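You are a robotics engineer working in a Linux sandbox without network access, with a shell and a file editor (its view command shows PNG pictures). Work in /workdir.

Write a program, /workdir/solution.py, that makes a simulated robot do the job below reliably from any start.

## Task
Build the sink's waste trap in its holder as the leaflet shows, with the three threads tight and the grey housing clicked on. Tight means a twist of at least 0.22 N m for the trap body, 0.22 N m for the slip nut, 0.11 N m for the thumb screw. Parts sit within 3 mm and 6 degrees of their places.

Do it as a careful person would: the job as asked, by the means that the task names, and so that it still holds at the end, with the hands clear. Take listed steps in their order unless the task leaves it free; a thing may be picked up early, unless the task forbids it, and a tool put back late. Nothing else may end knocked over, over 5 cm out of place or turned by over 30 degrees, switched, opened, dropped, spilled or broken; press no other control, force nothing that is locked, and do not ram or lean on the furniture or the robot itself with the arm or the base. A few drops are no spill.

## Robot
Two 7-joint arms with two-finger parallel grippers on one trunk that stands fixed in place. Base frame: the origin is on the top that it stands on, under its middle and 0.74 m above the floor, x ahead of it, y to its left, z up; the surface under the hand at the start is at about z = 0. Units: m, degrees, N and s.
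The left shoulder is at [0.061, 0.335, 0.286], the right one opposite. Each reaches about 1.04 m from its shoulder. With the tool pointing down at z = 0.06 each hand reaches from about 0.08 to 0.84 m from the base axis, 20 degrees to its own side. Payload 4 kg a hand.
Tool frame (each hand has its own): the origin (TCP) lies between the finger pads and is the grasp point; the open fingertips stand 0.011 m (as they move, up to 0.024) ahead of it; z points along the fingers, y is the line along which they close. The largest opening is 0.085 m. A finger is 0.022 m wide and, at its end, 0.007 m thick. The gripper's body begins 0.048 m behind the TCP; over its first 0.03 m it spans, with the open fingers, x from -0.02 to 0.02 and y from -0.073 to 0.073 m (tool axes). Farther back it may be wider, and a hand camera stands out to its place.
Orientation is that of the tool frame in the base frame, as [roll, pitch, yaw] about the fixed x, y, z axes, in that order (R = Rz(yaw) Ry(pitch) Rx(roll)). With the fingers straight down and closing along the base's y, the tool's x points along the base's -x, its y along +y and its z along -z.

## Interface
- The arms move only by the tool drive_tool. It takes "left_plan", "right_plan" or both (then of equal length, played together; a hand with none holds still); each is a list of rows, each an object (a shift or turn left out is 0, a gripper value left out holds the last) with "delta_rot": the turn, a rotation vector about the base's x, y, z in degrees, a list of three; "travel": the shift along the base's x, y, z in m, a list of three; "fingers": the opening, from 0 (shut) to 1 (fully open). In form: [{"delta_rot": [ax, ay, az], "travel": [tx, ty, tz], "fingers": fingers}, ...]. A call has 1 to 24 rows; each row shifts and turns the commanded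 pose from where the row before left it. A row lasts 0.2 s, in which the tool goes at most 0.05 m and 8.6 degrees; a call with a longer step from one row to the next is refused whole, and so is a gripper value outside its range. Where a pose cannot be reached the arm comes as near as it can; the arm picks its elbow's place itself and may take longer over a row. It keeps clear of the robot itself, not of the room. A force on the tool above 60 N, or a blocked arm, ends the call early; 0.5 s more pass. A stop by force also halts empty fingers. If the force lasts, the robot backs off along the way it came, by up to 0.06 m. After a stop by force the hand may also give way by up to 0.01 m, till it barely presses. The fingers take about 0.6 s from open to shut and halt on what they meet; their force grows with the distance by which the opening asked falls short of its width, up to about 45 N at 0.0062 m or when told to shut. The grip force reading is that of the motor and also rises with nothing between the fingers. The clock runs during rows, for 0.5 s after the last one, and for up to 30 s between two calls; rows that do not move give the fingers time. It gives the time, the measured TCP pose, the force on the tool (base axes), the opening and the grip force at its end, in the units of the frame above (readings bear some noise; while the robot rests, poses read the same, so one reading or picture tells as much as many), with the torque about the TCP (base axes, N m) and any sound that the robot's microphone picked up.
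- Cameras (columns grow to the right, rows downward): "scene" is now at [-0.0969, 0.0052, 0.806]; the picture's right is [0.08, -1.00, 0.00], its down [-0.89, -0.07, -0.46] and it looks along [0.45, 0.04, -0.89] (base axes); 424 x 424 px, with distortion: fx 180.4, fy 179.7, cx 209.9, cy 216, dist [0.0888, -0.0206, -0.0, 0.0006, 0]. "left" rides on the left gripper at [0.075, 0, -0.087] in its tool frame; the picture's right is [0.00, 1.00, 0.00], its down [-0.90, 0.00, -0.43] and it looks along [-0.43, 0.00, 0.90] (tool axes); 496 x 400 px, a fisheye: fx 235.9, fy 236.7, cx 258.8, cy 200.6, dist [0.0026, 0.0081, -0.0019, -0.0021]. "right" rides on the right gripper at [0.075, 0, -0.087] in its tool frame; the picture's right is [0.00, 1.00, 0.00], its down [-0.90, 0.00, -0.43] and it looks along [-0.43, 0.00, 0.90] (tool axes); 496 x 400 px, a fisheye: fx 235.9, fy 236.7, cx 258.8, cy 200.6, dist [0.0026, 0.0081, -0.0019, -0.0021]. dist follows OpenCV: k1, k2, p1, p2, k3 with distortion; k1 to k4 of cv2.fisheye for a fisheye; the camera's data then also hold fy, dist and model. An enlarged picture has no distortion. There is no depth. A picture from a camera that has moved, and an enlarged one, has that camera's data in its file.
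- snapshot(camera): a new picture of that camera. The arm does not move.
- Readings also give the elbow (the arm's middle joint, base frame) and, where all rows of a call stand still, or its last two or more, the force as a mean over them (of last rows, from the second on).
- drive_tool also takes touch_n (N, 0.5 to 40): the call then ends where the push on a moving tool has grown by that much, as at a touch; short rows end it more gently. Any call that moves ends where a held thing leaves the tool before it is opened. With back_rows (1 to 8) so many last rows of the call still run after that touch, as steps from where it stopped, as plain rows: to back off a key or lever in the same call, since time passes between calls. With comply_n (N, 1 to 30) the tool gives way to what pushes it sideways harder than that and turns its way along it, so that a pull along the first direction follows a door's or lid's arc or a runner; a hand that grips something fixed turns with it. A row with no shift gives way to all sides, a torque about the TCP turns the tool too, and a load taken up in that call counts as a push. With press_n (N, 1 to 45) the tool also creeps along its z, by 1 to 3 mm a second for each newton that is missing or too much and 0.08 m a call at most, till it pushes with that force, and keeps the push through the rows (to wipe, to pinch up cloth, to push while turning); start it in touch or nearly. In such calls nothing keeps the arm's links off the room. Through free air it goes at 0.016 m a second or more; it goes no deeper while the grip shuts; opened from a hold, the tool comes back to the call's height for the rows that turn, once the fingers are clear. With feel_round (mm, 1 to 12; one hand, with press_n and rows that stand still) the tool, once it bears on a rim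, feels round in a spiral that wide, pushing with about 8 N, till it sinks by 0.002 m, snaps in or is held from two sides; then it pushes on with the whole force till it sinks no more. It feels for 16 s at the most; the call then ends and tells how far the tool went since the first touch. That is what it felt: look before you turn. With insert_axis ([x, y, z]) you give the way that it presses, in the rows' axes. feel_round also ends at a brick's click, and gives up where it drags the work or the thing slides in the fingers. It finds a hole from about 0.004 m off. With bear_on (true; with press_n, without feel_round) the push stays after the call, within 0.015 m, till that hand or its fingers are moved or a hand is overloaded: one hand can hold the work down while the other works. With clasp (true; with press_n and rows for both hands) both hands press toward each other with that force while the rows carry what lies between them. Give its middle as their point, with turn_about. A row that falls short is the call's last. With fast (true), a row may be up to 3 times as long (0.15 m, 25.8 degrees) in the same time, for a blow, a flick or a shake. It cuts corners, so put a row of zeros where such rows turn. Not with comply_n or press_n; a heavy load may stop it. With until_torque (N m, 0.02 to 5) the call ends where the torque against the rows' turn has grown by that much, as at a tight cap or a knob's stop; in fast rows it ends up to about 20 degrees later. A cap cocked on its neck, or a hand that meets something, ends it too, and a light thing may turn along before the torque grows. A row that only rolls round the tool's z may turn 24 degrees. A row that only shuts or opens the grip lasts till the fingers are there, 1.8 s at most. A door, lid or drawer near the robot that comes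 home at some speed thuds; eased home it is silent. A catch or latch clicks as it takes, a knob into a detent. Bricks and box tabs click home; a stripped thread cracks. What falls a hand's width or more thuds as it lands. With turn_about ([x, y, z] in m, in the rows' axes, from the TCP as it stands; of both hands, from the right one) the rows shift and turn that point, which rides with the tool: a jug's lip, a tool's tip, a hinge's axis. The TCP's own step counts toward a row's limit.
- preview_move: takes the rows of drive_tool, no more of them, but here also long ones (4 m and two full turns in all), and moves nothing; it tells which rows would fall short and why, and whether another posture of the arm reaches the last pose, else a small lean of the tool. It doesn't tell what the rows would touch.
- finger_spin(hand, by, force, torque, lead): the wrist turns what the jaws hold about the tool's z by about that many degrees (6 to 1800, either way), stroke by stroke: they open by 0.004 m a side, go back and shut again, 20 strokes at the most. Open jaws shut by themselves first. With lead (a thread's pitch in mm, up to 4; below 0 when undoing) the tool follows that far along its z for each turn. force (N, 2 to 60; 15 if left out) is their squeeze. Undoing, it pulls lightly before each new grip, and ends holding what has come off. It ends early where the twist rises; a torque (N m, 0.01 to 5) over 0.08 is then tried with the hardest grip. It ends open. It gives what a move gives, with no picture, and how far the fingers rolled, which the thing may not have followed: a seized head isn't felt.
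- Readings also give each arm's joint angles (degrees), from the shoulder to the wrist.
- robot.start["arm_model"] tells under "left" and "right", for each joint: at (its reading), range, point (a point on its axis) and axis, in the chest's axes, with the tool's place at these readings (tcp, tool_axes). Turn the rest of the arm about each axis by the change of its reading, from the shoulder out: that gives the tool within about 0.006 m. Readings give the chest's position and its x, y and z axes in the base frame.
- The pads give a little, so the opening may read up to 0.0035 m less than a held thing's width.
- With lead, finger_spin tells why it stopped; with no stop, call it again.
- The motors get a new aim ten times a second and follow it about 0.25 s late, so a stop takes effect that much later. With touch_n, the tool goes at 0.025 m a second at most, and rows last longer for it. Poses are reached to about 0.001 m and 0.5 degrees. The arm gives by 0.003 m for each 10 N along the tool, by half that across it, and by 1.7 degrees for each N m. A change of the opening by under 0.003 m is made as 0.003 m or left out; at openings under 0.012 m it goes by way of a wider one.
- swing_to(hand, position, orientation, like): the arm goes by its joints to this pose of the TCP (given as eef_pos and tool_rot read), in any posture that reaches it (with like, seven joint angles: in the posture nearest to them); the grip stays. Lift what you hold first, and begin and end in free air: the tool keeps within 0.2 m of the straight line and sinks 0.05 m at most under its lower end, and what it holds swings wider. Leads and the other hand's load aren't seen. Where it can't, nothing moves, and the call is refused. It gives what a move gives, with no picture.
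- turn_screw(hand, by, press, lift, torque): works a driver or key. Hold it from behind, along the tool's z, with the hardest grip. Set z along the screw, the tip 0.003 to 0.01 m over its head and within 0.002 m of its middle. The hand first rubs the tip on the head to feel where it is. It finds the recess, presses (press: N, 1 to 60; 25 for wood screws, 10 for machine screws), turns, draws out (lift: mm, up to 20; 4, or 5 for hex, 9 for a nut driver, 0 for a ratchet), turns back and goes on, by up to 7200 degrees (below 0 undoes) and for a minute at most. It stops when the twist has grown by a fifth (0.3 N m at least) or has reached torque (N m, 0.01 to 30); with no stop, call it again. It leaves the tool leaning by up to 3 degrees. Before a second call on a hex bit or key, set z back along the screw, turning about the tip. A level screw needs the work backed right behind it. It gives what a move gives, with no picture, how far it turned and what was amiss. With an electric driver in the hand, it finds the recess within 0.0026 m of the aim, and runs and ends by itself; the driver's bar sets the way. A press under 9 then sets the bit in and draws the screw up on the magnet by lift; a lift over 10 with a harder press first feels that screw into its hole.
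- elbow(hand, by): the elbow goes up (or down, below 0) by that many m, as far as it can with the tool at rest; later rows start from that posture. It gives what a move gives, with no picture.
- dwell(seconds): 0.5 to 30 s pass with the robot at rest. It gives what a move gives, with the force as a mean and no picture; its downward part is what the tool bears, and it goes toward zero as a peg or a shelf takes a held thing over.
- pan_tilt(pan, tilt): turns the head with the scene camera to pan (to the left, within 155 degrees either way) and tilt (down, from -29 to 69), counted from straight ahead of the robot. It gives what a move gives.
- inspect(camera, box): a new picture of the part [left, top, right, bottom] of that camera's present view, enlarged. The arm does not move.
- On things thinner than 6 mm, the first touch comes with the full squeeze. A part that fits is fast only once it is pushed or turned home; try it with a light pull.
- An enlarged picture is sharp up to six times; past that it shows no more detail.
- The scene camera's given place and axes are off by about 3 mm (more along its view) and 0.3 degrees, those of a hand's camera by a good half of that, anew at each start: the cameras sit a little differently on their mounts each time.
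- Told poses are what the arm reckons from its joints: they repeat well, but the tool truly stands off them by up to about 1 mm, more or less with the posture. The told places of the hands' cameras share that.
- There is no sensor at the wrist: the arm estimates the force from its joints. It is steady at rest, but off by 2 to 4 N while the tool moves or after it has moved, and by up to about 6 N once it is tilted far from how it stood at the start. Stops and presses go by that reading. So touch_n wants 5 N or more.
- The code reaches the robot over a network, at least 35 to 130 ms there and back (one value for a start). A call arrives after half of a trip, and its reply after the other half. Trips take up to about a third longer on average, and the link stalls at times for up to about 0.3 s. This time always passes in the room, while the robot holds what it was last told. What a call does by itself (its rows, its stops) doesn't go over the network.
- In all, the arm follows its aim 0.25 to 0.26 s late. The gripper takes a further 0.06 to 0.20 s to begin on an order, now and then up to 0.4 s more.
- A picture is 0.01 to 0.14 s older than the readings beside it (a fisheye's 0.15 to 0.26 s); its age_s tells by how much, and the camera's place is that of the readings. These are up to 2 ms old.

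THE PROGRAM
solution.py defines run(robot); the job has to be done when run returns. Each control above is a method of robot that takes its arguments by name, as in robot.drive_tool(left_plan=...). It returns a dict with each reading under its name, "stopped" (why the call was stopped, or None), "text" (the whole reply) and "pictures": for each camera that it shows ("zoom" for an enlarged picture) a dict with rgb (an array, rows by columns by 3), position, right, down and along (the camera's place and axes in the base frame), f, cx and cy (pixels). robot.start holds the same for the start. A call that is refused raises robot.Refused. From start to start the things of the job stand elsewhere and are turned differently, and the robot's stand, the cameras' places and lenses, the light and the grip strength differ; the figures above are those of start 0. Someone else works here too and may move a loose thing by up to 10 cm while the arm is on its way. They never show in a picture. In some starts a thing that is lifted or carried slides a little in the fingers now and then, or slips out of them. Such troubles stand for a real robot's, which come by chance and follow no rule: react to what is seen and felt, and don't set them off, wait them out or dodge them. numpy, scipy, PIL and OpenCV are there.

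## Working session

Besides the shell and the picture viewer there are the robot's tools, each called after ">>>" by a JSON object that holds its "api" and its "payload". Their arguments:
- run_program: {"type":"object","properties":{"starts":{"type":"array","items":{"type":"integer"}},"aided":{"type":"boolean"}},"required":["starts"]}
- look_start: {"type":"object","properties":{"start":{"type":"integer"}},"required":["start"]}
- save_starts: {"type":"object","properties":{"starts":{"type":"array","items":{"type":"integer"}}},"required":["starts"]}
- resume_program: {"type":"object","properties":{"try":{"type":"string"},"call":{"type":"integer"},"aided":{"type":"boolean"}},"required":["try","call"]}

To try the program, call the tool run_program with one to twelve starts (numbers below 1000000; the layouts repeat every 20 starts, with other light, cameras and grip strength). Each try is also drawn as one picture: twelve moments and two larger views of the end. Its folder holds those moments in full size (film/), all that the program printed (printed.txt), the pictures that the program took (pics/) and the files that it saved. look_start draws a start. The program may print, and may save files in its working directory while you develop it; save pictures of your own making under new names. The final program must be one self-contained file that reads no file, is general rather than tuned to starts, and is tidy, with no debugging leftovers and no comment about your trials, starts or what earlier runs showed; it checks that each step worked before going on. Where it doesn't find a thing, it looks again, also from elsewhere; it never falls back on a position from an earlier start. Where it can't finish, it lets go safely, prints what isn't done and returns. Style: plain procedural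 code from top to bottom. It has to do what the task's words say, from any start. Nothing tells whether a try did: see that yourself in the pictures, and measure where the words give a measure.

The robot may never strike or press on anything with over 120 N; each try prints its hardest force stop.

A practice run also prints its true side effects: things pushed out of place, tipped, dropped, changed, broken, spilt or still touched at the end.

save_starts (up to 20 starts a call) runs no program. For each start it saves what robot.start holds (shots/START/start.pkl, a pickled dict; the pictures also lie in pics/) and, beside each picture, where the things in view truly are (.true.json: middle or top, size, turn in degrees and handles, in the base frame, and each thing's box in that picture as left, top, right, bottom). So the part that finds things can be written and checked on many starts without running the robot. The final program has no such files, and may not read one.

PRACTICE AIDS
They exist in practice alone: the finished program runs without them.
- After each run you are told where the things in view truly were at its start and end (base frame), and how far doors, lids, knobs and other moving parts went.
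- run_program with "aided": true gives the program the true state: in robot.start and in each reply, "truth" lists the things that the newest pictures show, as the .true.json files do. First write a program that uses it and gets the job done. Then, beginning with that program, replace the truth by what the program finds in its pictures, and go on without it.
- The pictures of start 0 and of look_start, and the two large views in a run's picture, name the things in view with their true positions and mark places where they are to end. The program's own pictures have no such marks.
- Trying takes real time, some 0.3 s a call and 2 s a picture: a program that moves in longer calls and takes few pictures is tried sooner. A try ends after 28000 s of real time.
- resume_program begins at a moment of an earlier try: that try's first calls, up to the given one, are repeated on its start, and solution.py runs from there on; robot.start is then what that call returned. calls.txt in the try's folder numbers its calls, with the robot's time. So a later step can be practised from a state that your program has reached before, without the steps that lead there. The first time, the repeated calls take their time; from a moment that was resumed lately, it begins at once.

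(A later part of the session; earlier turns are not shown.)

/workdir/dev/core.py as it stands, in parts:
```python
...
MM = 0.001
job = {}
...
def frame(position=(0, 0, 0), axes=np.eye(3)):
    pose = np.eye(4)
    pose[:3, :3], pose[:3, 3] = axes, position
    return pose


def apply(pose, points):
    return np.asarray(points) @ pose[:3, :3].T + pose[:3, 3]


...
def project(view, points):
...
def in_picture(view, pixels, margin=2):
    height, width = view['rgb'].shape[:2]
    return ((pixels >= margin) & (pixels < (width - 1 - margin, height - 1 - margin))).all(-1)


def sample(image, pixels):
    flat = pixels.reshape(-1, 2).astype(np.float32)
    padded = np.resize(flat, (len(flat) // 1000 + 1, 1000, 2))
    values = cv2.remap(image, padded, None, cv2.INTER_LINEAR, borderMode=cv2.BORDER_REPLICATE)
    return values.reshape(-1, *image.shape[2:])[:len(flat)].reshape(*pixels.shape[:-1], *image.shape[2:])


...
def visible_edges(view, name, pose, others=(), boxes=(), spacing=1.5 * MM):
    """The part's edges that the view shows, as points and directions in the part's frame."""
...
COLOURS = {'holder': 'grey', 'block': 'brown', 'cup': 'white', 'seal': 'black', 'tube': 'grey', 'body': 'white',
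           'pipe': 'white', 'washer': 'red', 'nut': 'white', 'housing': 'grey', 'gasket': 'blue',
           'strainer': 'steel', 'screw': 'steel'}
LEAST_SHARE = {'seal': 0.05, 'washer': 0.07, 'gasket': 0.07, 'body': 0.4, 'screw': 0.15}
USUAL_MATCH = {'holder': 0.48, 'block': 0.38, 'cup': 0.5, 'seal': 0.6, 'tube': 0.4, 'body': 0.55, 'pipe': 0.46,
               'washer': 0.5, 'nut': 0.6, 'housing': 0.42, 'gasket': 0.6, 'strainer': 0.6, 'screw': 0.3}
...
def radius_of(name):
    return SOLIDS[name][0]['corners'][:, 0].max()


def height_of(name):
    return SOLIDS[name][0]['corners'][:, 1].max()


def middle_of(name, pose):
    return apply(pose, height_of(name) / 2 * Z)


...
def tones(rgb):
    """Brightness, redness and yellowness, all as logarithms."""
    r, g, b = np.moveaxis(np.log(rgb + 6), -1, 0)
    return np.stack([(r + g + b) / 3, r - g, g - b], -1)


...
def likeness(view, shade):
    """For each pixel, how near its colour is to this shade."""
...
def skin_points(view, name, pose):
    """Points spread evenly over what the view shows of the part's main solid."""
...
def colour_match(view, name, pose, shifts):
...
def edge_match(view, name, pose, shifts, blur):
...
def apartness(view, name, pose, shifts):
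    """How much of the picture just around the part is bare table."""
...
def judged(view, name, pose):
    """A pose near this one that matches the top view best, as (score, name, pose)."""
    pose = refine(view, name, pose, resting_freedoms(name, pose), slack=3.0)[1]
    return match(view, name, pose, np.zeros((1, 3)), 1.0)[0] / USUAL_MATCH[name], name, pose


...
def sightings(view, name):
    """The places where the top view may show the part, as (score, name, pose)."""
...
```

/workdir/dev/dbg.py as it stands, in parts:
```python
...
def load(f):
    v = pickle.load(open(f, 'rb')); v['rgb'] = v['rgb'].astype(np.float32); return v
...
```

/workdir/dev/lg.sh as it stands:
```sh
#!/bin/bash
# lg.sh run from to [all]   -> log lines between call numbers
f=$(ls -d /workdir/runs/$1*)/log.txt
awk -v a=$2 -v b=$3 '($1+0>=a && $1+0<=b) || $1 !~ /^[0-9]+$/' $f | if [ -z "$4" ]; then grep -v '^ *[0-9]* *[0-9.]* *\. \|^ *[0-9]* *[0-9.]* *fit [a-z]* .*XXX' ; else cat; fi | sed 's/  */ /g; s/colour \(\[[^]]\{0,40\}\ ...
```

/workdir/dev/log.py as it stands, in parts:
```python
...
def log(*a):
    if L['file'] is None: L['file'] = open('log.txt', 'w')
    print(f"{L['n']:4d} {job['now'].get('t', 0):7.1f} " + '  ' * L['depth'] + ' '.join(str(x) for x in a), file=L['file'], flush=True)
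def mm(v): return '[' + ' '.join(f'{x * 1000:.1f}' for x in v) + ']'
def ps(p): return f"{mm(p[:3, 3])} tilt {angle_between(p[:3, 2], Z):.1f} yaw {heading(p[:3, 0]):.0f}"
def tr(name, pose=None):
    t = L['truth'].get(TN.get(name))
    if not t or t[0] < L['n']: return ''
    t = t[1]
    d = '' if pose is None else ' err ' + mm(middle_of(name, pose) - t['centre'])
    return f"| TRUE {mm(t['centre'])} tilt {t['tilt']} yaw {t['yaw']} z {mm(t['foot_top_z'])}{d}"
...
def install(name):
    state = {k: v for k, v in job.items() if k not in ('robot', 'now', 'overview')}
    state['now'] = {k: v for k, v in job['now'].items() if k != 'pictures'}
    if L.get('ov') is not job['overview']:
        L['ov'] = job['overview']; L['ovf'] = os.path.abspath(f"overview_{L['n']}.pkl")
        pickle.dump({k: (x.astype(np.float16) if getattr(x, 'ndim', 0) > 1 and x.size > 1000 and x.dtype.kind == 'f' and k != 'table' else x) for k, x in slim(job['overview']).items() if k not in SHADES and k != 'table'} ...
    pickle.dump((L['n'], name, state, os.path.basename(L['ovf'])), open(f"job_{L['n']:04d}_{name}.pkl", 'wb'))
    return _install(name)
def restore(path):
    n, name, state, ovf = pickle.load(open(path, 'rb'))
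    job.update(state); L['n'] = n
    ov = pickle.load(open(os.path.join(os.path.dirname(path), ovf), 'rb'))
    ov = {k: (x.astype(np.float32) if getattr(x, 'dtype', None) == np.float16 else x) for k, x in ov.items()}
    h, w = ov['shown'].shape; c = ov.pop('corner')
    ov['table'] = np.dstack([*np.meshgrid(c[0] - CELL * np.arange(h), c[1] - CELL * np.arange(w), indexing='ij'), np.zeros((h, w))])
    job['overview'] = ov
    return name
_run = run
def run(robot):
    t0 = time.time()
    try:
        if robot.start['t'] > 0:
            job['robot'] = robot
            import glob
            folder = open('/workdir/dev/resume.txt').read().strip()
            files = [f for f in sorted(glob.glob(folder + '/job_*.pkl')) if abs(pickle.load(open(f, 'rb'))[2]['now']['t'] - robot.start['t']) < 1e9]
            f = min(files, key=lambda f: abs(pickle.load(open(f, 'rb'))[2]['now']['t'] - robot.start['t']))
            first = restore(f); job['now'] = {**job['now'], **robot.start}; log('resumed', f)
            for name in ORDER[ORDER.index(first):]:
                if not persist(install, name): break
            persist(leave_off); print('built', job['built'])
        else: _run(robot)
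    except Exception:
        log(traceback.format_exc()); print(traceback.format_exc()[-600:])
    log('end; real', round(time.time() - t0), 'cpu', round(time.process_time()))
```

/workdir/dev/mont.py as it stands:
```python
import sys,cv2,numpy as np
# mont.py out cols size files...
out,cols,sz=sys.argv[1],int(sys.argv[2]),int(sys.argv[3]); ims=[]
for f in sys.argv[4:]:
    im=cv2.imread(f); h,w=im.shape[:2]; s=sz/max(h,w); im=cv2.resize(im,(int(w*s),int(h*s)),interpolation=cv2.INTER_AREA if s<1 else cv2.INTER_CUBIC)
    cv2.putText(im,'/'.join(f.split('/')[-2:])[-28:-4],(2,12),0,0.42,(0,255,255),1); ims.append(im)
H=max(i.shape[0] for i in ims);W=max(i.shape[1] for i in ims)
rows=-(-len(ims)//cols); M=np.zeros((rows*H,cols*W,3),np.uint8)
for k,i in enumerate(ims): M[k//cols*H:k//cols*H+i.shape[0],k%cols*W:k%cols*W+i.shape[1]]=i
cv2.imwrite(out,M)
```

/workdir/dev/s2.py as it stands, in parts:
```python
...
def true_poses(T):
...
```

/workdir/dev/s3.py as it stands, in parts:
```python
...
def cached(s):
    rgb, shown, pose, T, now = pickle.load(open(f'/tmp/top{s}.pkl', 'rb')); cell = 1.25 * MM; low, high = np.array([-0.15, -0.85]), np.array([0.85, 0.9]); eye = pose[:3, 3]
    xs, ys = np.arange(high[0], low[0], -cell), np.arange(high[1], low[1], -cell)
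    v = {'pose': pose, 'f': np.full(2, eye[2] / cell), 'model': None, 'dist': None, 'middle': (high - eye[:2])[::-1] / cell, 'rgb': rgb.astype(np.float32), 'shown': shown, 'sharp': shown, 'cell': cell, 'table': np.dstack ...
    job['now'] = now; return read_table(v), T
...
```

```bash
cd /workdir/dev; W=250 ./lg.sh 038 566 579 all; echo; W=200 ./lg.sh 038 542 551 all; echo;  W=200 ./lg.sh 038 459 469 all; echo; W=330 ./lg.sh 038 256 268 all;  W=330 ./lg.sh 038 391 409 all; W=200 ./lg.sh 038 442 453 all
```

```text
 566 1206.0 . inspec - {'camera': 'right', 'box': [200, 150, 308, 258]}
 566 1206.0 fit strainer q=0.84 [348.6 -48.6 212.7] tilt 0.0 yaw 0 | TRUE [348.0 -49.0 219.0] tilt 0 yaw 93.0 z [213.0 225.0] err [0.6 0.4 -0.2]
 566 1206.0 < look_in_trap [348.6 -48.6 212.7] tilt 0.0 yaw 0 col [0.54, 0.54, 0.54, 0.57, 0.53, 0.44
 566 1206.0 > install screw
 566 1206.0 > regrip screw
 566 1206.0 > pick_up screw right lean 45 w 20.2 room 20.8
 567 1207.6 . drive_ r 1r f=38.2 -> [348.5 -49.6 286.1] F[-1.1 0. 0.1] w38.5 j7 152
 568 1212.4 . swing_ r -> [317.0 364.0 286.2] F[ 1. -0.8 0.5] w38.5 j7 81
 569 1217.1 . swing_ r -> [182.3 45.0 95.5] F[-0.3 2.4 -0.4] w38.5 j7 12
 570 1218.3 . drive_ r 3r -> [182.8 45.2 95.6] F[-0.3 2.5 -0.4] w38.5 j7 12
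 570 1218.3 > look_at right screw
 571 1218.3 . inspec - {'camera': 'right', 'box': [218, 166, 301, 248]}
 571 1218.3 fit screw q=0.61 [242.0 -2.5 10.1] tilt 90.0 yaw 141 | TRUE [226.0 11.0 10.0] tilt 90 yaw -39.0 z [0.0 20.0] err [0.1 -0.5 0.1]
 571 1218.3 < look_at [242.0 -2.5 10.1] tilt 90.0 yaw 141 col [0.59
 572 1222.0 . drive_ r 15r {'touch_n': 10} -> [205.0 26.9 28.5] F[-1.6 0.6 0.5] w38.5 j7 8
 573 1223.4 . drive_ r 4r -> [206.3 27.3 26.7] F[-1.8 -0.1 0. ] w38.5 j7 7
 574 1224.8 . drive_ r 4r -> [206.2 26.5 26.7] F[-1.9 0.2 -1.2] w38.5 j7 8
 575 1226.0 . drive_ r 1r f=10.2 -> [206.2 26.5 26.6] F[-1.8 0.3 -1.1] w20.0 j7 8
 576 1226.7 . drive_ r 1r -> [206.0 25.8 32.2] F[-0.6 -0.2 -1.2] w20.0 j7 8
 577 1228.0 . drive_ r 7r -> [193.8 37.4 72.9] F[-1.5 0.8 -2.1] w10.4 j7 11 STOP stopped in row 5 (right hand): the held thing left the tool; the commanded pose is now the measured one
 577 1228.0 !! pick_up: the screw could not be lifted [0.59]
 577 1228.0 !! regrip: the screw could not be lifted [0.59]
 577 1228.0 !! install: the screw could not be lifted [0.59]
 577 1228.0 > withdraw 
 578 1228.8 . drive_ r 1r f=10.4 -> [194.0 37.5 72.9] F[-1.5 1.3 -2.3] w10.4 j7 11
 579 1231.9 . drive_ r 13r {'touch_n': 15} -> [175.3 51.8 129.6] F[-2.1 -0.9 -1.4] w10.4 j7 15
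 579 1231.9 > install screw
 579 1231.9 > survey 

 542 1159.3 . inspec - {'camera': 'right', 'box': [195, 166, 321, 292]}
 542 1159.3 fit strainer q=0.83 [348.3 -51.2 234.1] tilt 0.1 yaw -0 | TRUE [348.0 -52.0 240.0] tilt 0 yaw 93.0 z [234.0 246.0] err [0.3 0.8 0.2]
 542 1159.3 held strainer q=0.83 [348.3 -51.2 234.1] tilt 0.1 yaw -0 moved [0.0 -0.2 0.1] | TRUE [348.0 -52.0 240.0] tilt 0 yaw 93.0 z [234.0 246.0] err [0.3 0.8 0.2]
 543 1161.4 . drive_ r 6r -> [348.6 -49.7 244.9] F[ 0.1 -0.7 1.4] w58.8 j7 153
 544 1162.8 . drive_ r 4r -> [348.6 -49.8 246.0] F[-0.9 -0.8 1.3] w58.8 j7 152
 545 1164.1 . drive_ r 4r -> [348.5 -48.7 245.9] F[-0.6 -0.5 1.7] w58.8 j7 152
 546 1165.5 . drive_ r 4r -> [348.6 -49.7 245.8] F[-1.6 -0.6 -0.4] w58.8 j7 152
 547 1166.9 . drive_ r 4r -> [348.6 -49.7 245.7] F[-1.6 -0.4 -0.8] w58.8 j7 152
 547 1166.9 > lower strainer right lean 2 w 58.8 room 20.7 
 548 1168.9 . drive_ r 7r {'touch_n': 6} -> [348.7 -48.4 237.6] F[-1.3 -2.1 0.4] w58.8 j7 152 STOP stopped in row 7 (right hand): the force on the tool changed by as much as was asked; the commanded p
 548 1168.9 < lower 215.9 
 548 1168.9 > lower strainer right lean 2 w 58.8 room 20.7 
 549 1170.2 . drive_ r 3r {'touch_n': 6} -> [348.5 -49.5 237.3] F[-1.7 -2.6 1.6] w58.8 j7 152 STOP stopped in row 3 (right hand): the force on the tool changed by as much as was asked; the commanded p
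 549 1170.2 < lower 215.6 
 550 1187.4 . drive_ r 3r {'press_n': 8, 'feel_round': 4, 'insert_axis': [0, 0, -1]} -> [349.4 -49.6 236.4] F[-0.3 -1.5 8.2] w58.8 j7 152 M[-0.34, -0.2, 0.08] ['the right tool went since the first tou
 550 1187.4 > lower strainer right lean 2 w 58.8 room 20.7 
 551 1188.7 . drive_ r 2r {'touch_n': 6} -> [348.9 -49.8 236.7] F[-1.5 -0.5 0. ] w58.8 j7 151 STOP stopped in row 2 (right hand): the force on the tool changed by as much as was asked; the commanded p
 551 1188.7 < lower 215.0 
 551 1188.7 !! set_in: the strainer does not go in 
 551 1188.7 !! install: the strainer does not go in 
 551 1188.7 > withdraw 

 459 1035.1 . drive_ l 3r -> [413.3 97.5 108.6] F[-0.9 0.6 0.7] w16.6 j7 85
 459 1035.1 > look_at left gasket
 460 1035.1 . inspec - {'camera': 'left', 'box': [183, 135, 280, 232]}
 460 1035.1 fit gasket q=0.88 [433.5 82.8 9.0] tilt 0.0 yaw 0 | TRUE [433.0 83.0 11.0] tilt 0 yaw -92.0 z [9.0 14.0] err [0.5 -0.2 0.3]
 460 1035.1 < look_at [433.5 82.8 9.0] tilt 0.0 yaw 0 col [0.62
 461 1038.8 . drive_ l 15r {'touch_n': 10} -> [410.5 95.5 35.3] F[-1. 0. 0.] w16.6 j7 84
 462 1040.2 . drive_ l 4r -> [410.3 96.2 33.2] F[-0.6 -0.8 0.3] w16.6 j7 84
 463 1041.6 . drive_ l 4r -> [410.8 95.8 33.5] F[-0.8 -1.5 -0.1] w16.6 j7 84
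 464 1042.6 . drive_ l 1r f=0.0 -> [411.0 95.7 33.5] F[-0.8 -1.5 0. ] w7.8 j7 84
 465 1043.5 . drive_ l 2r -> [411.3 96.3 42.5] F[-1.3 -0.1 -1. ] w7.8 j7 84
 466 1045.5 . drive_ l 7r -> [410.3 95.2 93.3] F[-1.1 -0.6 -0.7] w7.8 j7 84
 466 1045.5 > set_in gasket left lean 0 w 5.8 room 25.0
 466 1045.5 > line_up gasket left lean 0 w 5.8 room 25.0
 467 1047.9 . swing_ l -> [411.2 96.0 219.9] F[-0.8 -0.2 -1.6] w0.0 j7 85 STOP stopped (left hand): the held thing left the tool; the commanded pose is now the measured one HEARD thud
 467 1047.9 !! line_up: the arm was stopped: stopped (left hand): the held thing left the tool; the commanded pose is now the measured one 
 467 1047.9 !! set_in: the arm was stopped: stopped (left hand): the held thing left the tool; the commanded pose is now the measured one 
 467 1047.9 !! install: the arm was stopped: stopped (left hand): the held thing left the tool; the commanded pose is now the measured one 
 467 1047.9 > withdraw 
 468 1048.8 . drive_ l 1r f=8.0 -> [411.2 96.0 219.8] F[-0.7 0. -1.6] w8.1 j7 85
 469 1052.0 . drive_ l 13r {'touch_n': 15} -> [411.0 96.0 279.8] F[ 0.3 0.6 -0.4] w8.1 j7 85
 469 1052.0 > install gasket
 469 1052.0 > survey 

 256 497.5 . inspec - {'camera': 'right', 'box': [186, 123, 300, 236]}
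 256 497.5 fit body q=0.70 [349.4 -49.0 67.7] tilt 0.0 yaw -65 | TRUE [355.0 -66.0 108.0] tilt 0 yaw -65.0 z [67.0 149.0] err [-5.6 17.0 0.7]
 256 497.5 < look_in_trap [349.4 -49.0 67.7] tilt 0.0 yaw -65 col [0.48, 0.45, 0.46, 0.49, 0.49, 0.47, 0.49
 257 502.2 . drive_ r 15r {'touch_n': 10} -> [350.4 -48.8 154.9] F[-1.7 -1.6 -0.3] w58.8 j7 0
 258 503.6 . drive_ r 4r -> [348.7 -48.4 153.9] F[-1.2 -1.4 0.1] w58.8 j7 -0
 259 504.9 . drive_ r 4r -> [348.9 -49.6 153.8] F[-2.4 -1.4 0.1] w58.8 j7 0
 260 506.3 . drive_ r 4r -> [349.7 -48.6 152.9] F[-3.1 -1.8 -0.4] w58.8 j7 0
 261 507.7 . drive_ r 4r -> [349.8 -48.6 153.4] F[-1.3 -1.5 -1.2] w58.8 j7 0
 262 509.1 . drive_ r 4r -> [349.4 -49.3 153.3] F[-0.8 -1.1 -0.7] w58.8 j7 0
 263 560.7 . finger r {'by': 720, 'force': 20, 'torque': 0.45, 'lead': 2} -> [348.4 -48.2 150.2] F[-0.2 -1.5 -0.1] w58.8 j7 -151 M[0.27, -0.15, 0.15] ['fingers rolled: 720.0', 'strokes: 5']
 264 562.1 . drive_ r 4r -> [349.6 -49.3 150.3] F[-0.4 -2.1 -0.8] w58.8 j7 -152
 265 603.4 . finger r {'by': 720, 'force': 20, 'torque': 0.45, 'lead': 2} -> [349.1 -49.3 148.9] F[-0.4 -0.9 0.4] w58.8 j7 -115 STOP the twist at the wrist rose to the torque asked for M[0.0, -0.12, 0.11] ['fingers rolled: 362.0', 'strokes: 4']
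 266 615.8 . finger r {'by': 90, 'force': 20, 'torque': 0.45, 'lead': 2} -> [349.1 -49.4 148.9] F[-0.7 0.6 -0.8] w59.6 j7 -131 STOP the twist at the wrist rose to the torque asked for M[-0.17, -0.14, 0.13] ['fingers rolled: 11.0', 'strokes: 2']
 267 616.5 . drive_ r 1r f=58.3 -> [349.1 -49.4 148.9] F[-0.7 0.6 -0.7] w59.6 j7 -131
 268 618.7 . drive_ r 8r -> [349.2 -49.4 208.8] F[-1.4 0.1 -0.4] w59.6 j7 -137
 268 618.7 > look_in_trap right body
 391 822.5 . inspec - {'camera': 'right', 'box': [197, 154, 328, 285]}
 391 822.5 fit nut q=0.54 [348.8 -48.6 135.1] tilt 0.0 yaw 0 | TRUE [348.0 -50.0 147.0] tilt 0 yaw 147.0 z [135.0 159.0] err [0.8 1.4 0.2]
 391 822.5 < look_in_trap [348.8 -48.6 135.1] tilt 0.0 yaw 0 col [0.64, 0.65, 0.64, 0.67, 0.61, 0.57, 0.59
 392 826.8 . drive_ r 15r {'touch_n': 10} -> [348.7 -48.9 162.0] F[-0.7 -0.4 -0.2] w68.4 j7 1
 393 828.2 . drive_ r 4r -> [348.8 -48.8 159.4] F[-0.5 -0.2 -0.8] w68.4 j7 2
 394 829.6 . drive_ r 4r -> [348.7 -48.9 160.2] F[-0.2 0.4 -1.8] w68.8 j7 1
 395 830.9 . drive_ r 4r -> [348.8 -48.9 160.3] F[-0.2 0.3 -1.7] w68.4 j7 1
 396 832.3 . drive_ r 4r -> [348.8 -47.7 159.8] F[ 0.2 0.6 -1.5] w68.4 j7 1
 397 833.7 . drive_ r 4r -> [349.0 -48.7 159.5] F[-0.9 0.5 -0.8] w68.4 j7 1
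 398 886.0 . finger r {'by': 720, 'force': 20, 'torque': 0.42, 'lead': 2} -> [348.5 -47.7 156.5] F[-0.3 -1.6 -0.4] w73.6 j7 -152 M[0.12, -0.26, 0.14] ['fingers rolled: 720.0', 'strokes: 5']
 399 887.4 . drive_ r 4r -> [348.7 -47.8 156.3] F[ 0. -2.4 0.3] w73.6 j7 -152
 400 888.7 . drive_ r 4r -> [348.6 -48.9 156.4] F[-0.1 -1.6 0.3] w73.6 j7 -152
 401 890.1 . drive_ r 4r -> [348.6 -49.0 156.5] F[-0.7 -1.1 0.5] w73.6 j7 -152
 402 891.5 . drive_ r 4r -> [349.6 -48.9 156.3] F[-0.7 -1.1 0.8] w73.6 j7 -152
 403 892.9 . drive_ r 4r -> [348.7 -48.7 156.4] F[ 0. -1.6 0.7] w73.6 j7 -152
 404 934.2 . finger r {'by': 720, 'force': 20, 'torque': 0.42, 'lead': 2} -> [349.0 -48.3 155.4] F[ 0.1 -2. 0.6] w74.0 j7 -114 STOP the twist at the wrist rose to the torque asked for M[0.28, -0.01, 0.12] ['fingers rolled: 362.0', 'strokes: 4']
 405 935.6 . drive_ r 4r -> [348.9 -48.4 155.4] F[-0.4 -2.7 0.5] w74.0 j7 -114
 406 937.0 . drive_ r 4r -> [348.9 -48.5 155.5] F[-0.7 -2.4 0.4] w74.0 j7 -115
 407 948.9 . finger r {'by': 90, 'force': 20, 'torque': 0.42, 'lead': 2} -> [348.9 -48.8 155.4] F[-0.3 -1. 0.4] w73.3 j7 -121 STOP the twist at the wrist rose to the torque asked for M[0.08, -0.31, 0.1] ['fingers rolled: 3.0', 'strokes: 2']
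 408 949.9 . drive_ r 1r f=68.0 -> [348.9 -48.8 155.4] F[-0.3 -1.1 0.3] w68.1 j7 -121
 409 952.1 . drive_ r 8r -> [348.3 -48.7 215.5] F[-0.9 -0.6 0.8] w68.1 j7 -126
 409 952.1 > look_in_trap right nut
 442 1005.5 . inspec - {'camera': 'left', 'box': [210, 146, 310, 246]}
 442 1005.5 fit housing q=0.82 [349.1 -51.3 176.1] tilt 0.0 yaw 0 | TRUE [348.0 -50.0 199.0] tilt 0 yaw -176.0 z [176.0 222.0] err [1.1 -1.3 0.1]
 442 1005.5 < look_in_trap [349.1 -51.3 176.1] tilt 0.0 yaw 0 col [0.37, 0.37, 0.36, 0.31, 0.31, 0.31, 0.3,
 443 1009.5 . drive_ l 15r {'touch_n': 10} -> [348.7 -51.3 220.8] F[-0.9 -2.1 0. ] w75.9 j7 7
 444 1010.9 . drive_ l 4r -> [348.5 -51.1 219.7] F[-1.2 -0.3 -0.4] w75.9 j7 6
 445 1012.3 . drive_ l 4r -> [349.8 -50.9 219.9] F[-1. -2.2 -1.4] w75.9 j7 7
 446 1013.6 . drive_ l 4r -> [348.7 -50.9 219.8] F[-2.4 -0.2 0.4] w75.9 j7 7
 447 1015.0 . drive_ l 4r -> [348.9 -51.8 218.7] F[-0.2 0.8 -0.9] w75.9 j7 6
 448 1016.4 . drive_ l 4r -> [349.0 -50.8 219.7] F[ 0.1 -0.2 0.2] w75.9 j7 7
 449 1017.5 . drive_ l 1r f=47.8 -> [349.0 -50.8 219.9] F[ 0.2 -0.1 0.6] w57.3 j7 7
 450 1019.3 . drive_ l 6r {'press_n': 15, 'insert_axis': [0, 0, -1]} -> [350.3 -52.3 219.5] F[-1.1 1.8 15.1] w57.3 j7 7
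 451 1021.1 . drive_ l 6r {'press_n': 22, 'insert_axis': [0, 0, -1]} -> [350.9 -53.4 216.4] F[-1.4 1. 22.2] w57.0 j7 7 HEARD snap
 452 1022.5 . drive_ l 1r f=75.8 -> [350.8 -53.2 216.5] F[0.4 0.5 0.7] w75.5 j7 7
 453 1024.7 . drive_ l 8r -> [349.3 -50.6 253.4] F[-0.3 -0.3 -1.9] w75.5 j7 7
 453 1024.7 > look_in_trap left housing
```

```bash
cd /workdir/dev; W=200 ./lg.sh 038 206 218 all; cat s5.py; ls ../runs/038_start0/pics | head -30
```

```text
 206 408.9 . drive_ r 4r -> [353.3 -241.9 38.4] F[-0.5 -3.2 0.6] w58.8 j7 -7
 207 410.3 . drive_ r 4r -> [353.5 -240.8 38.2] F[ 0.3 -3. 0. ] w58.8 j7 -8
 208 411.6 . drive_ r 4r -> [353.5 -241.8 38.4] F[-1.1 -2.8 -0.7] w58.8 j7 -7
 209 413.3 . drive_ r 1r f=30.3 -> [353.5 -241.8 38.4] F[-1.1 -2.9 -0.7] w39.6 j7 -7
 210 414.1 . drive_ r 1r -> [353.1 -242.0 44.1] F[-1.3 -1.8 -1.6] w39.6 j7 -7
 211 416.1 . drive_ r 7r -> [373.7 -236.7 93.9] F[-0.6 -2.2 -1.4] w39.6 j7 -8
 211 416.1 > put_down right
 211 416.1 REFUSED swing_to swing_to was refused: it found no way there; nothing moved
 211 416.1 !! put_down: swing_to was refused: it found no way there; nothing moved 
 211 416.1 !! regrip: swing_to was refused: it found no way there; nothing moved 
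 211 416.1 !! install: swing_to was refused: it found no way there; nothing moved 
 211 416.1 > withdraw 
 212 417.2 . drive_ r 1r -> [373.6 -236.8 93.9] F[-0.6 -2.2 -1.5] w39.6 j7 -8
 213 419.4 . drive_ r 8r -> [396.6 -231.4 149.8] F[-0.2 -2.5 -0.3] w39.6 j7 -8
 213 419.4 > install body
 213 419.4 > put_down right
 214 429.1 . swing_ r -> [371.8 -240.1 126.1] F[ 0.5 -2.3 1.1] w39.6 j7 130
 215 430.3 . drive_ r 3r -> [371.7 -240.2 126.1] F[ 0.4 -2.3 1.1] w39.6 j7 130
 216 430.3 . inspec - {'camera': 'right', 'box': [153, 164, 328, 339]}
 216 430.3 fit body q=0.78 [370.9 -229.7 39.8] tilt 0.5 yaw 179 | TRUE [353.0 -230.0 82.0] tilt 1 yaw 179.0 z [40.0 123.0] err [17.9 -0.1 -1.2]
 216 430.3 held body q=0.78 [370.9 -229.7 39.8] tilt 0.5 yaw 179 moved [0.7 0.0 -0.2] | TRUE [353.0 -230.0 82.0] tilt 1 yaw 179.0 z [40.0 123.0] err [17.9 -0.1 -1.2]
 217 432.6 . drive_ r 7r -> [370.9 -239.5 98.4] F[-0.6 -3.9 -1. ] w39.6 j7 131
 218 435.1 . drive_ r 8r {'touch_n': 6} -> [370.9 -239.6 85.3] F[-0.3 -2.3 0.1] w39.6 j7 132 STOP stopped in row 8 (right hand): the force on the tool changed by as much as was asked; the commanded po
 218 435.1 > let_go right
from s3 import *
def fresh(): job.update(poses={}, load={}, doubts=[], handled=set(), rail=np.zeros((0,5)))
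if __name__ == '__main__':
  for s in map(int, sys.argv[1:]):
    t0 = time.time(); v, T = cached(s); P = true_poses(T); fresh(); identify(v); out = []
    for n in USUAL_MATCH:
        if n not in job['poses']: out.append(n + ' MISSING'); continue
        p = job['poses'][n]; sc = match(v, n, p, np.zeros((1, 3)), 1.0)[0] / USUAL_MATCH[n]
        if not right(n, p, P): out.append(f'{n} WRONG {sc:.2f} {middle_of(n,p).round(2)}')
        elif sc < .72: out.append(f'{n} {sc:.2f}')
    t1 = time.time(); C = clutter_in(v)
    for k, spot in enumerate([(0.14, 0.55), (0.2, 0.02)]):
        if missing():
            D = folder(s); vs = [load(f'{D}/hand{k}.pkl'), load(f'{D}/handz{k}.pkl')]; now = job['now']; job['now'] = vs[0]['now']; was = missing()
            hv = read_table(top_view(vs, np.array(spot) - .33, np.array(spot) + .33, 1.25 * MM)); identify(hv); job['now'] = now
            out += [f'hand{k}: {n} {right(n, job["poses"][n], P)}' for n in was if n in job['poses']]; C = clutter_in(v)
    print(s, f'{t1-t0:.0f}s {time.time()-t1:.1f}s', len(C), '; '.join(out), flush=True)
    pickle.dump((job['poses'], C, job['rail']), open(f'/tmp/found{s}.pkl', 'wb'))
    im = overlay(v, [(n, p, (), ()) for n, p in job['poses'].items()])
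    for x, y, r, _, h in C:
        c = cv2.applyColorMap(np.uint8([[min(255, h * 1600)]]), cv2.COLORMAP_JET)[0, 0].tolist()
        cv2.circle(im, project(v, np.array([x, y, 0])).round().astype(int).tolist(), int(r / v['cell'] * .55), c, -1)
    cv2.imwrite(f'/tmp/cl{s}.png', im[100:720, 100:1300])
000_left.json
000_left.png
000_right.json
000_right.png
000_scene.json
000_scene.png
007_scene.json
007_scene.png
008_zoom.json
008_zoom.png
009_zoom.json
009_zoom.png
010_zoom.json
010_zoom.png
011_zoom.json
011_zoom.png
012_zoom.json
012_zoom.png
013_zoom.json
013_zoom.png
014_zoom.json
014_zoom.png
015_zoom.json
015_zoom.png
019_left.json
019_left.png
020_zoom.json
020_zoom.png
026_left.json
026_left.png
```

```bash
cd /workdir/dev; cat > lib.py <<'EOF'
import sys, glob, pickle, os, time
os.chdir('/tmp')
src = ''.join(open(f).read() for f in sorted(glob.glob('/workdir/dev/p[0-9].py')))
exec(compile(src, 'prog', 'exec'))
np.set_printoptions(precision=4, suppress=True, linewidth=200)
_l = open('/workdir/dev/log.py').read()
exec(_l[_l.index('TN = '):_l.index('L = {')]); L = {}
exec(_l[_l.index('def mm('):_l.index('def tr(')]); exec(_l[_l.index('def restore('):_l.index('_run = run')])
def rundir(k): return glob.glob(f'/workdir/runs/{k}*')[0]
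def load_job(k, n=0):
    fs = sorted(glob.glob(rundir(k) + '/job_*.pkl')); f = [f for f in fs if int(os.path.basename(f)[4:8]) <= n] or fs[:1]
    return restore(f[-1])
def load_view(f):
    v = pickle.load(open(f, 'rb')); v['rgb'] = cv2.imdecode(v.pop('png'), 1)[:, :, ::-1].astype(np.float32)
    v['tones'] = tones(cv2.GaussianBlur(v['rgb'], (0, 0), 1.0)) - v['table']; return v
def overlay(view, items, scale=1):
    im = cv2.resize(np.ascontiguousarray(view['rgb'][:, :, ::-1]).astype(np.uint8), None, fx=scale, fy=scale, interpolation=cv2.INTER_CUBIC)
    for name, pose, others, boxes in items:
        p, w = visible_edges(view, name, pose, others, boxes, 2 * MM)
        for u in (project(view, apply(pose, p)) + .5) * scale - .5: cv2.circle(im, tuple(int(round(x * 8)) for x in u), 6, (0, 255, 0), -1, cv2.LINE_AA, 3)
    return im
EOF
cat > u1.py <<'EOF'
from lib import *
load_job('038'); v = job['overview']
for sc, n, p in sightings(v, 'pipe'): print(round(sc, 2), ps(p))
p = frame([.3414, .1394, 0]); z = np.zeros((1, 3))
print(colour_match(v, 'pipe', p, z), apartness(v, 'pipe', p, z), edge_match(v, 'pipe', p, z, 1.0), judged(v, 'pipe', p)[0])
print(sample(v['tones'], project(v, apply(p, skin_points(v, 'pipe', p)))).round(2).T)
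im = overlay(v, [], 2); c = (project(v, p[:3, 3]) * 2).astype(int)
cv2.imwrite('/tmp/a.png', im[c[1] - 300:c[1] + 250, c[0] - 300:c[0] + 400])
EOF
OMP_NUM_THREADS=1 python3 u1.py
```

```text
0.46 [424.8 -402.1 0.0] tilt 0.0 yaw 0
0.37 [426.4 -423.3 0.0] tilt 0.0 yaw 0
0.27 [77.7 -304.8 0.0] tilt 0.0 yaw 0
0.29 [438.1 -412.4 0.0] tilt 0.0 yaw 0
0.21 [595.9 -189.5 0.0] tilt 0.0 yaw 0
0.18 [66.3 -287.4 0.0] tilt 0.0 yaw 0
[0.204] [0.9268] [0.5773] 0.7530314906743399
[[-0.12 -0.56  0.14 -0.25 -0.26 -0.08 -0.19  0.13 -0.1   0.23 -0.07  0.03  0.01 -0.06  0.16 -0.07  0.06 -0.49 -0.29 -0.4  -0.58 -0.3  -0.43 -0.18  0.26  0.07  0.32 -0.59 -0.35 -0.86 -0.56 -1.13]
 [-0.02  0.01 -0.04 -0.02 -0.03 -0.02 -0.02 -0.04 -0.03 -0.04 -0.04 -0.04 -0.03 -0.04 -0.04 -0.04 -0.06 -0.05 -0.05 -0.07 -0.08 -0.03 -0.08 -0.14 -0.11 -0.11 -0.12 -0.12 -0.06 -0.12 -0.08 -0.12]
 [-0.09 -0.05 -0.12 -0.08 -0.12 -0.05 -0.1  -0.11 -0.1  -0.14 -0.1  -0.14 -0.08 -0.11 -0.12 -0.1  -0.14 -0.13 -0.14 -0.16 -0.17 -0.15 -0.19 -0.23 -0.2  -0.19 -0.2  -0.19 -0.15 -0.2  -0.17 -0.21]]
```

View /tmp/a.png

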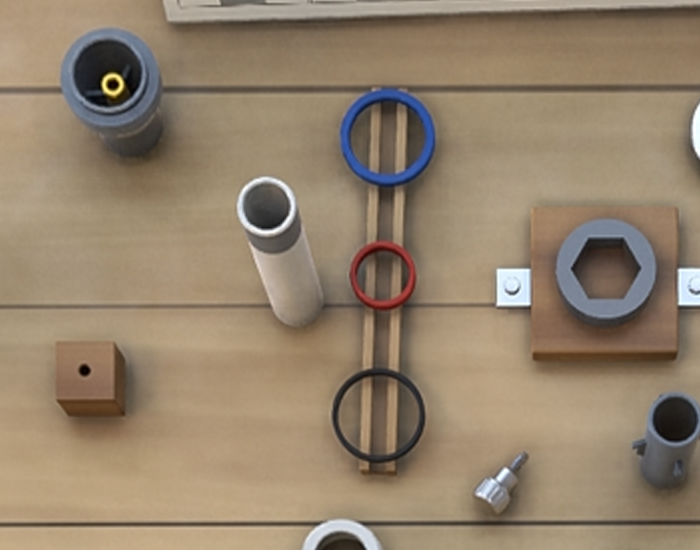

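```bash
cd /workdir/dev; cat s3.py | head -30; cat > u2.py <<'EOF'
from s3 import *
res = {}
for s in range(100, 120):
    v, T = cached(s); P = true_poses(T)
    for name, p in P.items():
        if name not in USUAL_MATCH: continue
        size = 2 * round(radius_of(name) / v['cell']) + 1
        share = cv2.blur(likeness(v, COLOURS[name]), (size, size))
        m = middle_of(name, p) * [1, 1, 0]
        px = project(v, m[None] + min(height_of(name) / 2, 0.028) * Z)
        if sample(v['robot'].astype(np.float32), px)[0] < .5 and in_picture(v, px)[0]: res.setdefault(name, []).append(float(sample(share, px)[0]))
for n, r in res.items(): print(n, LEAST_SHARE.get(n, .2), np.sort(r).round(2)[[0, 1, 2, len(r) // 2, -1]])
EOF
OMP_NUM_THREADS=1 python3 u2.py
```

```text
from s2 import *
import core
def cached(s):
    rgb, shown, pose, T, now = pickle.load(open(f'/tmp/top{s}.pkl', 'rb')); cell = 1.25 * MM; low, high = np.array([-0.15, -0.85]), np.array([0.85, 0.9]); eye = pose[:3, 3]
    xs, ys = np.arange(high[0], low[0], -cell), np.arange(high[1], low[1], -cell)
    v = {'pose': pose, 'f': np.full(2, eye[2] / cell), 'model': None, 'dist': None, 'middle': (high - eye[:2])[::-1] / cell, 'rgb': rgb.astype(np.float32), 'shown': shown, 'sharp': shown, 'cell': cell, 'table': np.dstack([*np.meshgrid(xs, ys, indexing='ij'), np.zeros((len(xs), len(ys)))])}
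    job['now'] = now; return read_table(v), T
def right(n, p, P):
    if n == 'holder': return 'block' not in P or norm((p[:3, 3] - P['block'][:3, 3])[:2] - [.06, -.315]) < .04
    return n in P and norm(middle_of(n, p) - middle_of(n, P[n])) < .012 and (angle_between(p[:3, 2], P[n][:3, 2]) < 15)
if __name__ == '__main__':
    for s in map(int, sys.argv[1:]):
        t0 = time.time(); v, T = cached(s); P = true_poses(T); out = []
        for n in ('holder', 'block', *ORDER):
            S = sightings(v, n, False)
            good = max([sc for sc, _, p in S if right(n, p, P)], default=0); bad = max([sc for sc, _, p in S if not right(n, p, P)], default=0)
            w = max([x for x in S if not right(n, x[2], P)], key=lambda x: x[0], default=None); who = ''
            if w and bad > .75 * good:
                m = middle_of(n, w[2]); near = min(P, key=lambda k: norm(middle_of(k, P[k]) - m)); who = '(' + (near[:4] if norm((middle_of(near, P[near]) - m)[:2]) < .04 else '%.2f,%.2f' % tuple(m[:2])) + ')'
            out.append(f'{n[:4]} {good*100:2.0f}/{bad*100:2.0f}{who}')
        print(s, f'{time.time()-t0:.0f}s', ' '.join(out), flush=True)
cup 0.2 [0.09 0.28 0.28 0.39 0.55]
seal 0.05 [0.25 0.26 0.26 0.29 0.41]
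tube 0.2 [0.26 0.33 0.35 0.54 0.66]
pipe 0.2 [0.12 0.26 0.28 0.36 0.62]
washer 0.07 [0.18 0.19 0.2  0.28 0.37]
gasket 0.07 [0.17 0.18 0.2  0.23 0.3 ]
strainer 0.2 [0.32 0.41 0.43 0.6  0.66]
body 0.4 [0.6  0.6  0.62 0.73 0.88]
nut 0.2 [0.3  0.31 0.31 0.41 0.48]
housing 0.2 [0.29 0.31 0.32 0.36 0.39]
screw 0.15 [0.22 0.24 0.28 0.43 0.67]
block 0.2 [0.37 0.39 0.4  0.52 0.57]
```

```bash
cd /workdir/runs/038_start0; python3 ../../dev/mont.py /tmp/a.png 4 330 v0137_tube.jpg v0150_held_tube.jpg v0163_tube.jpg v0298_pipe.jpg v0386_nut.jpg v0571_screw.jpg v0642_screw.jpg v0252_body.jpg
```

```text
(no output)
```

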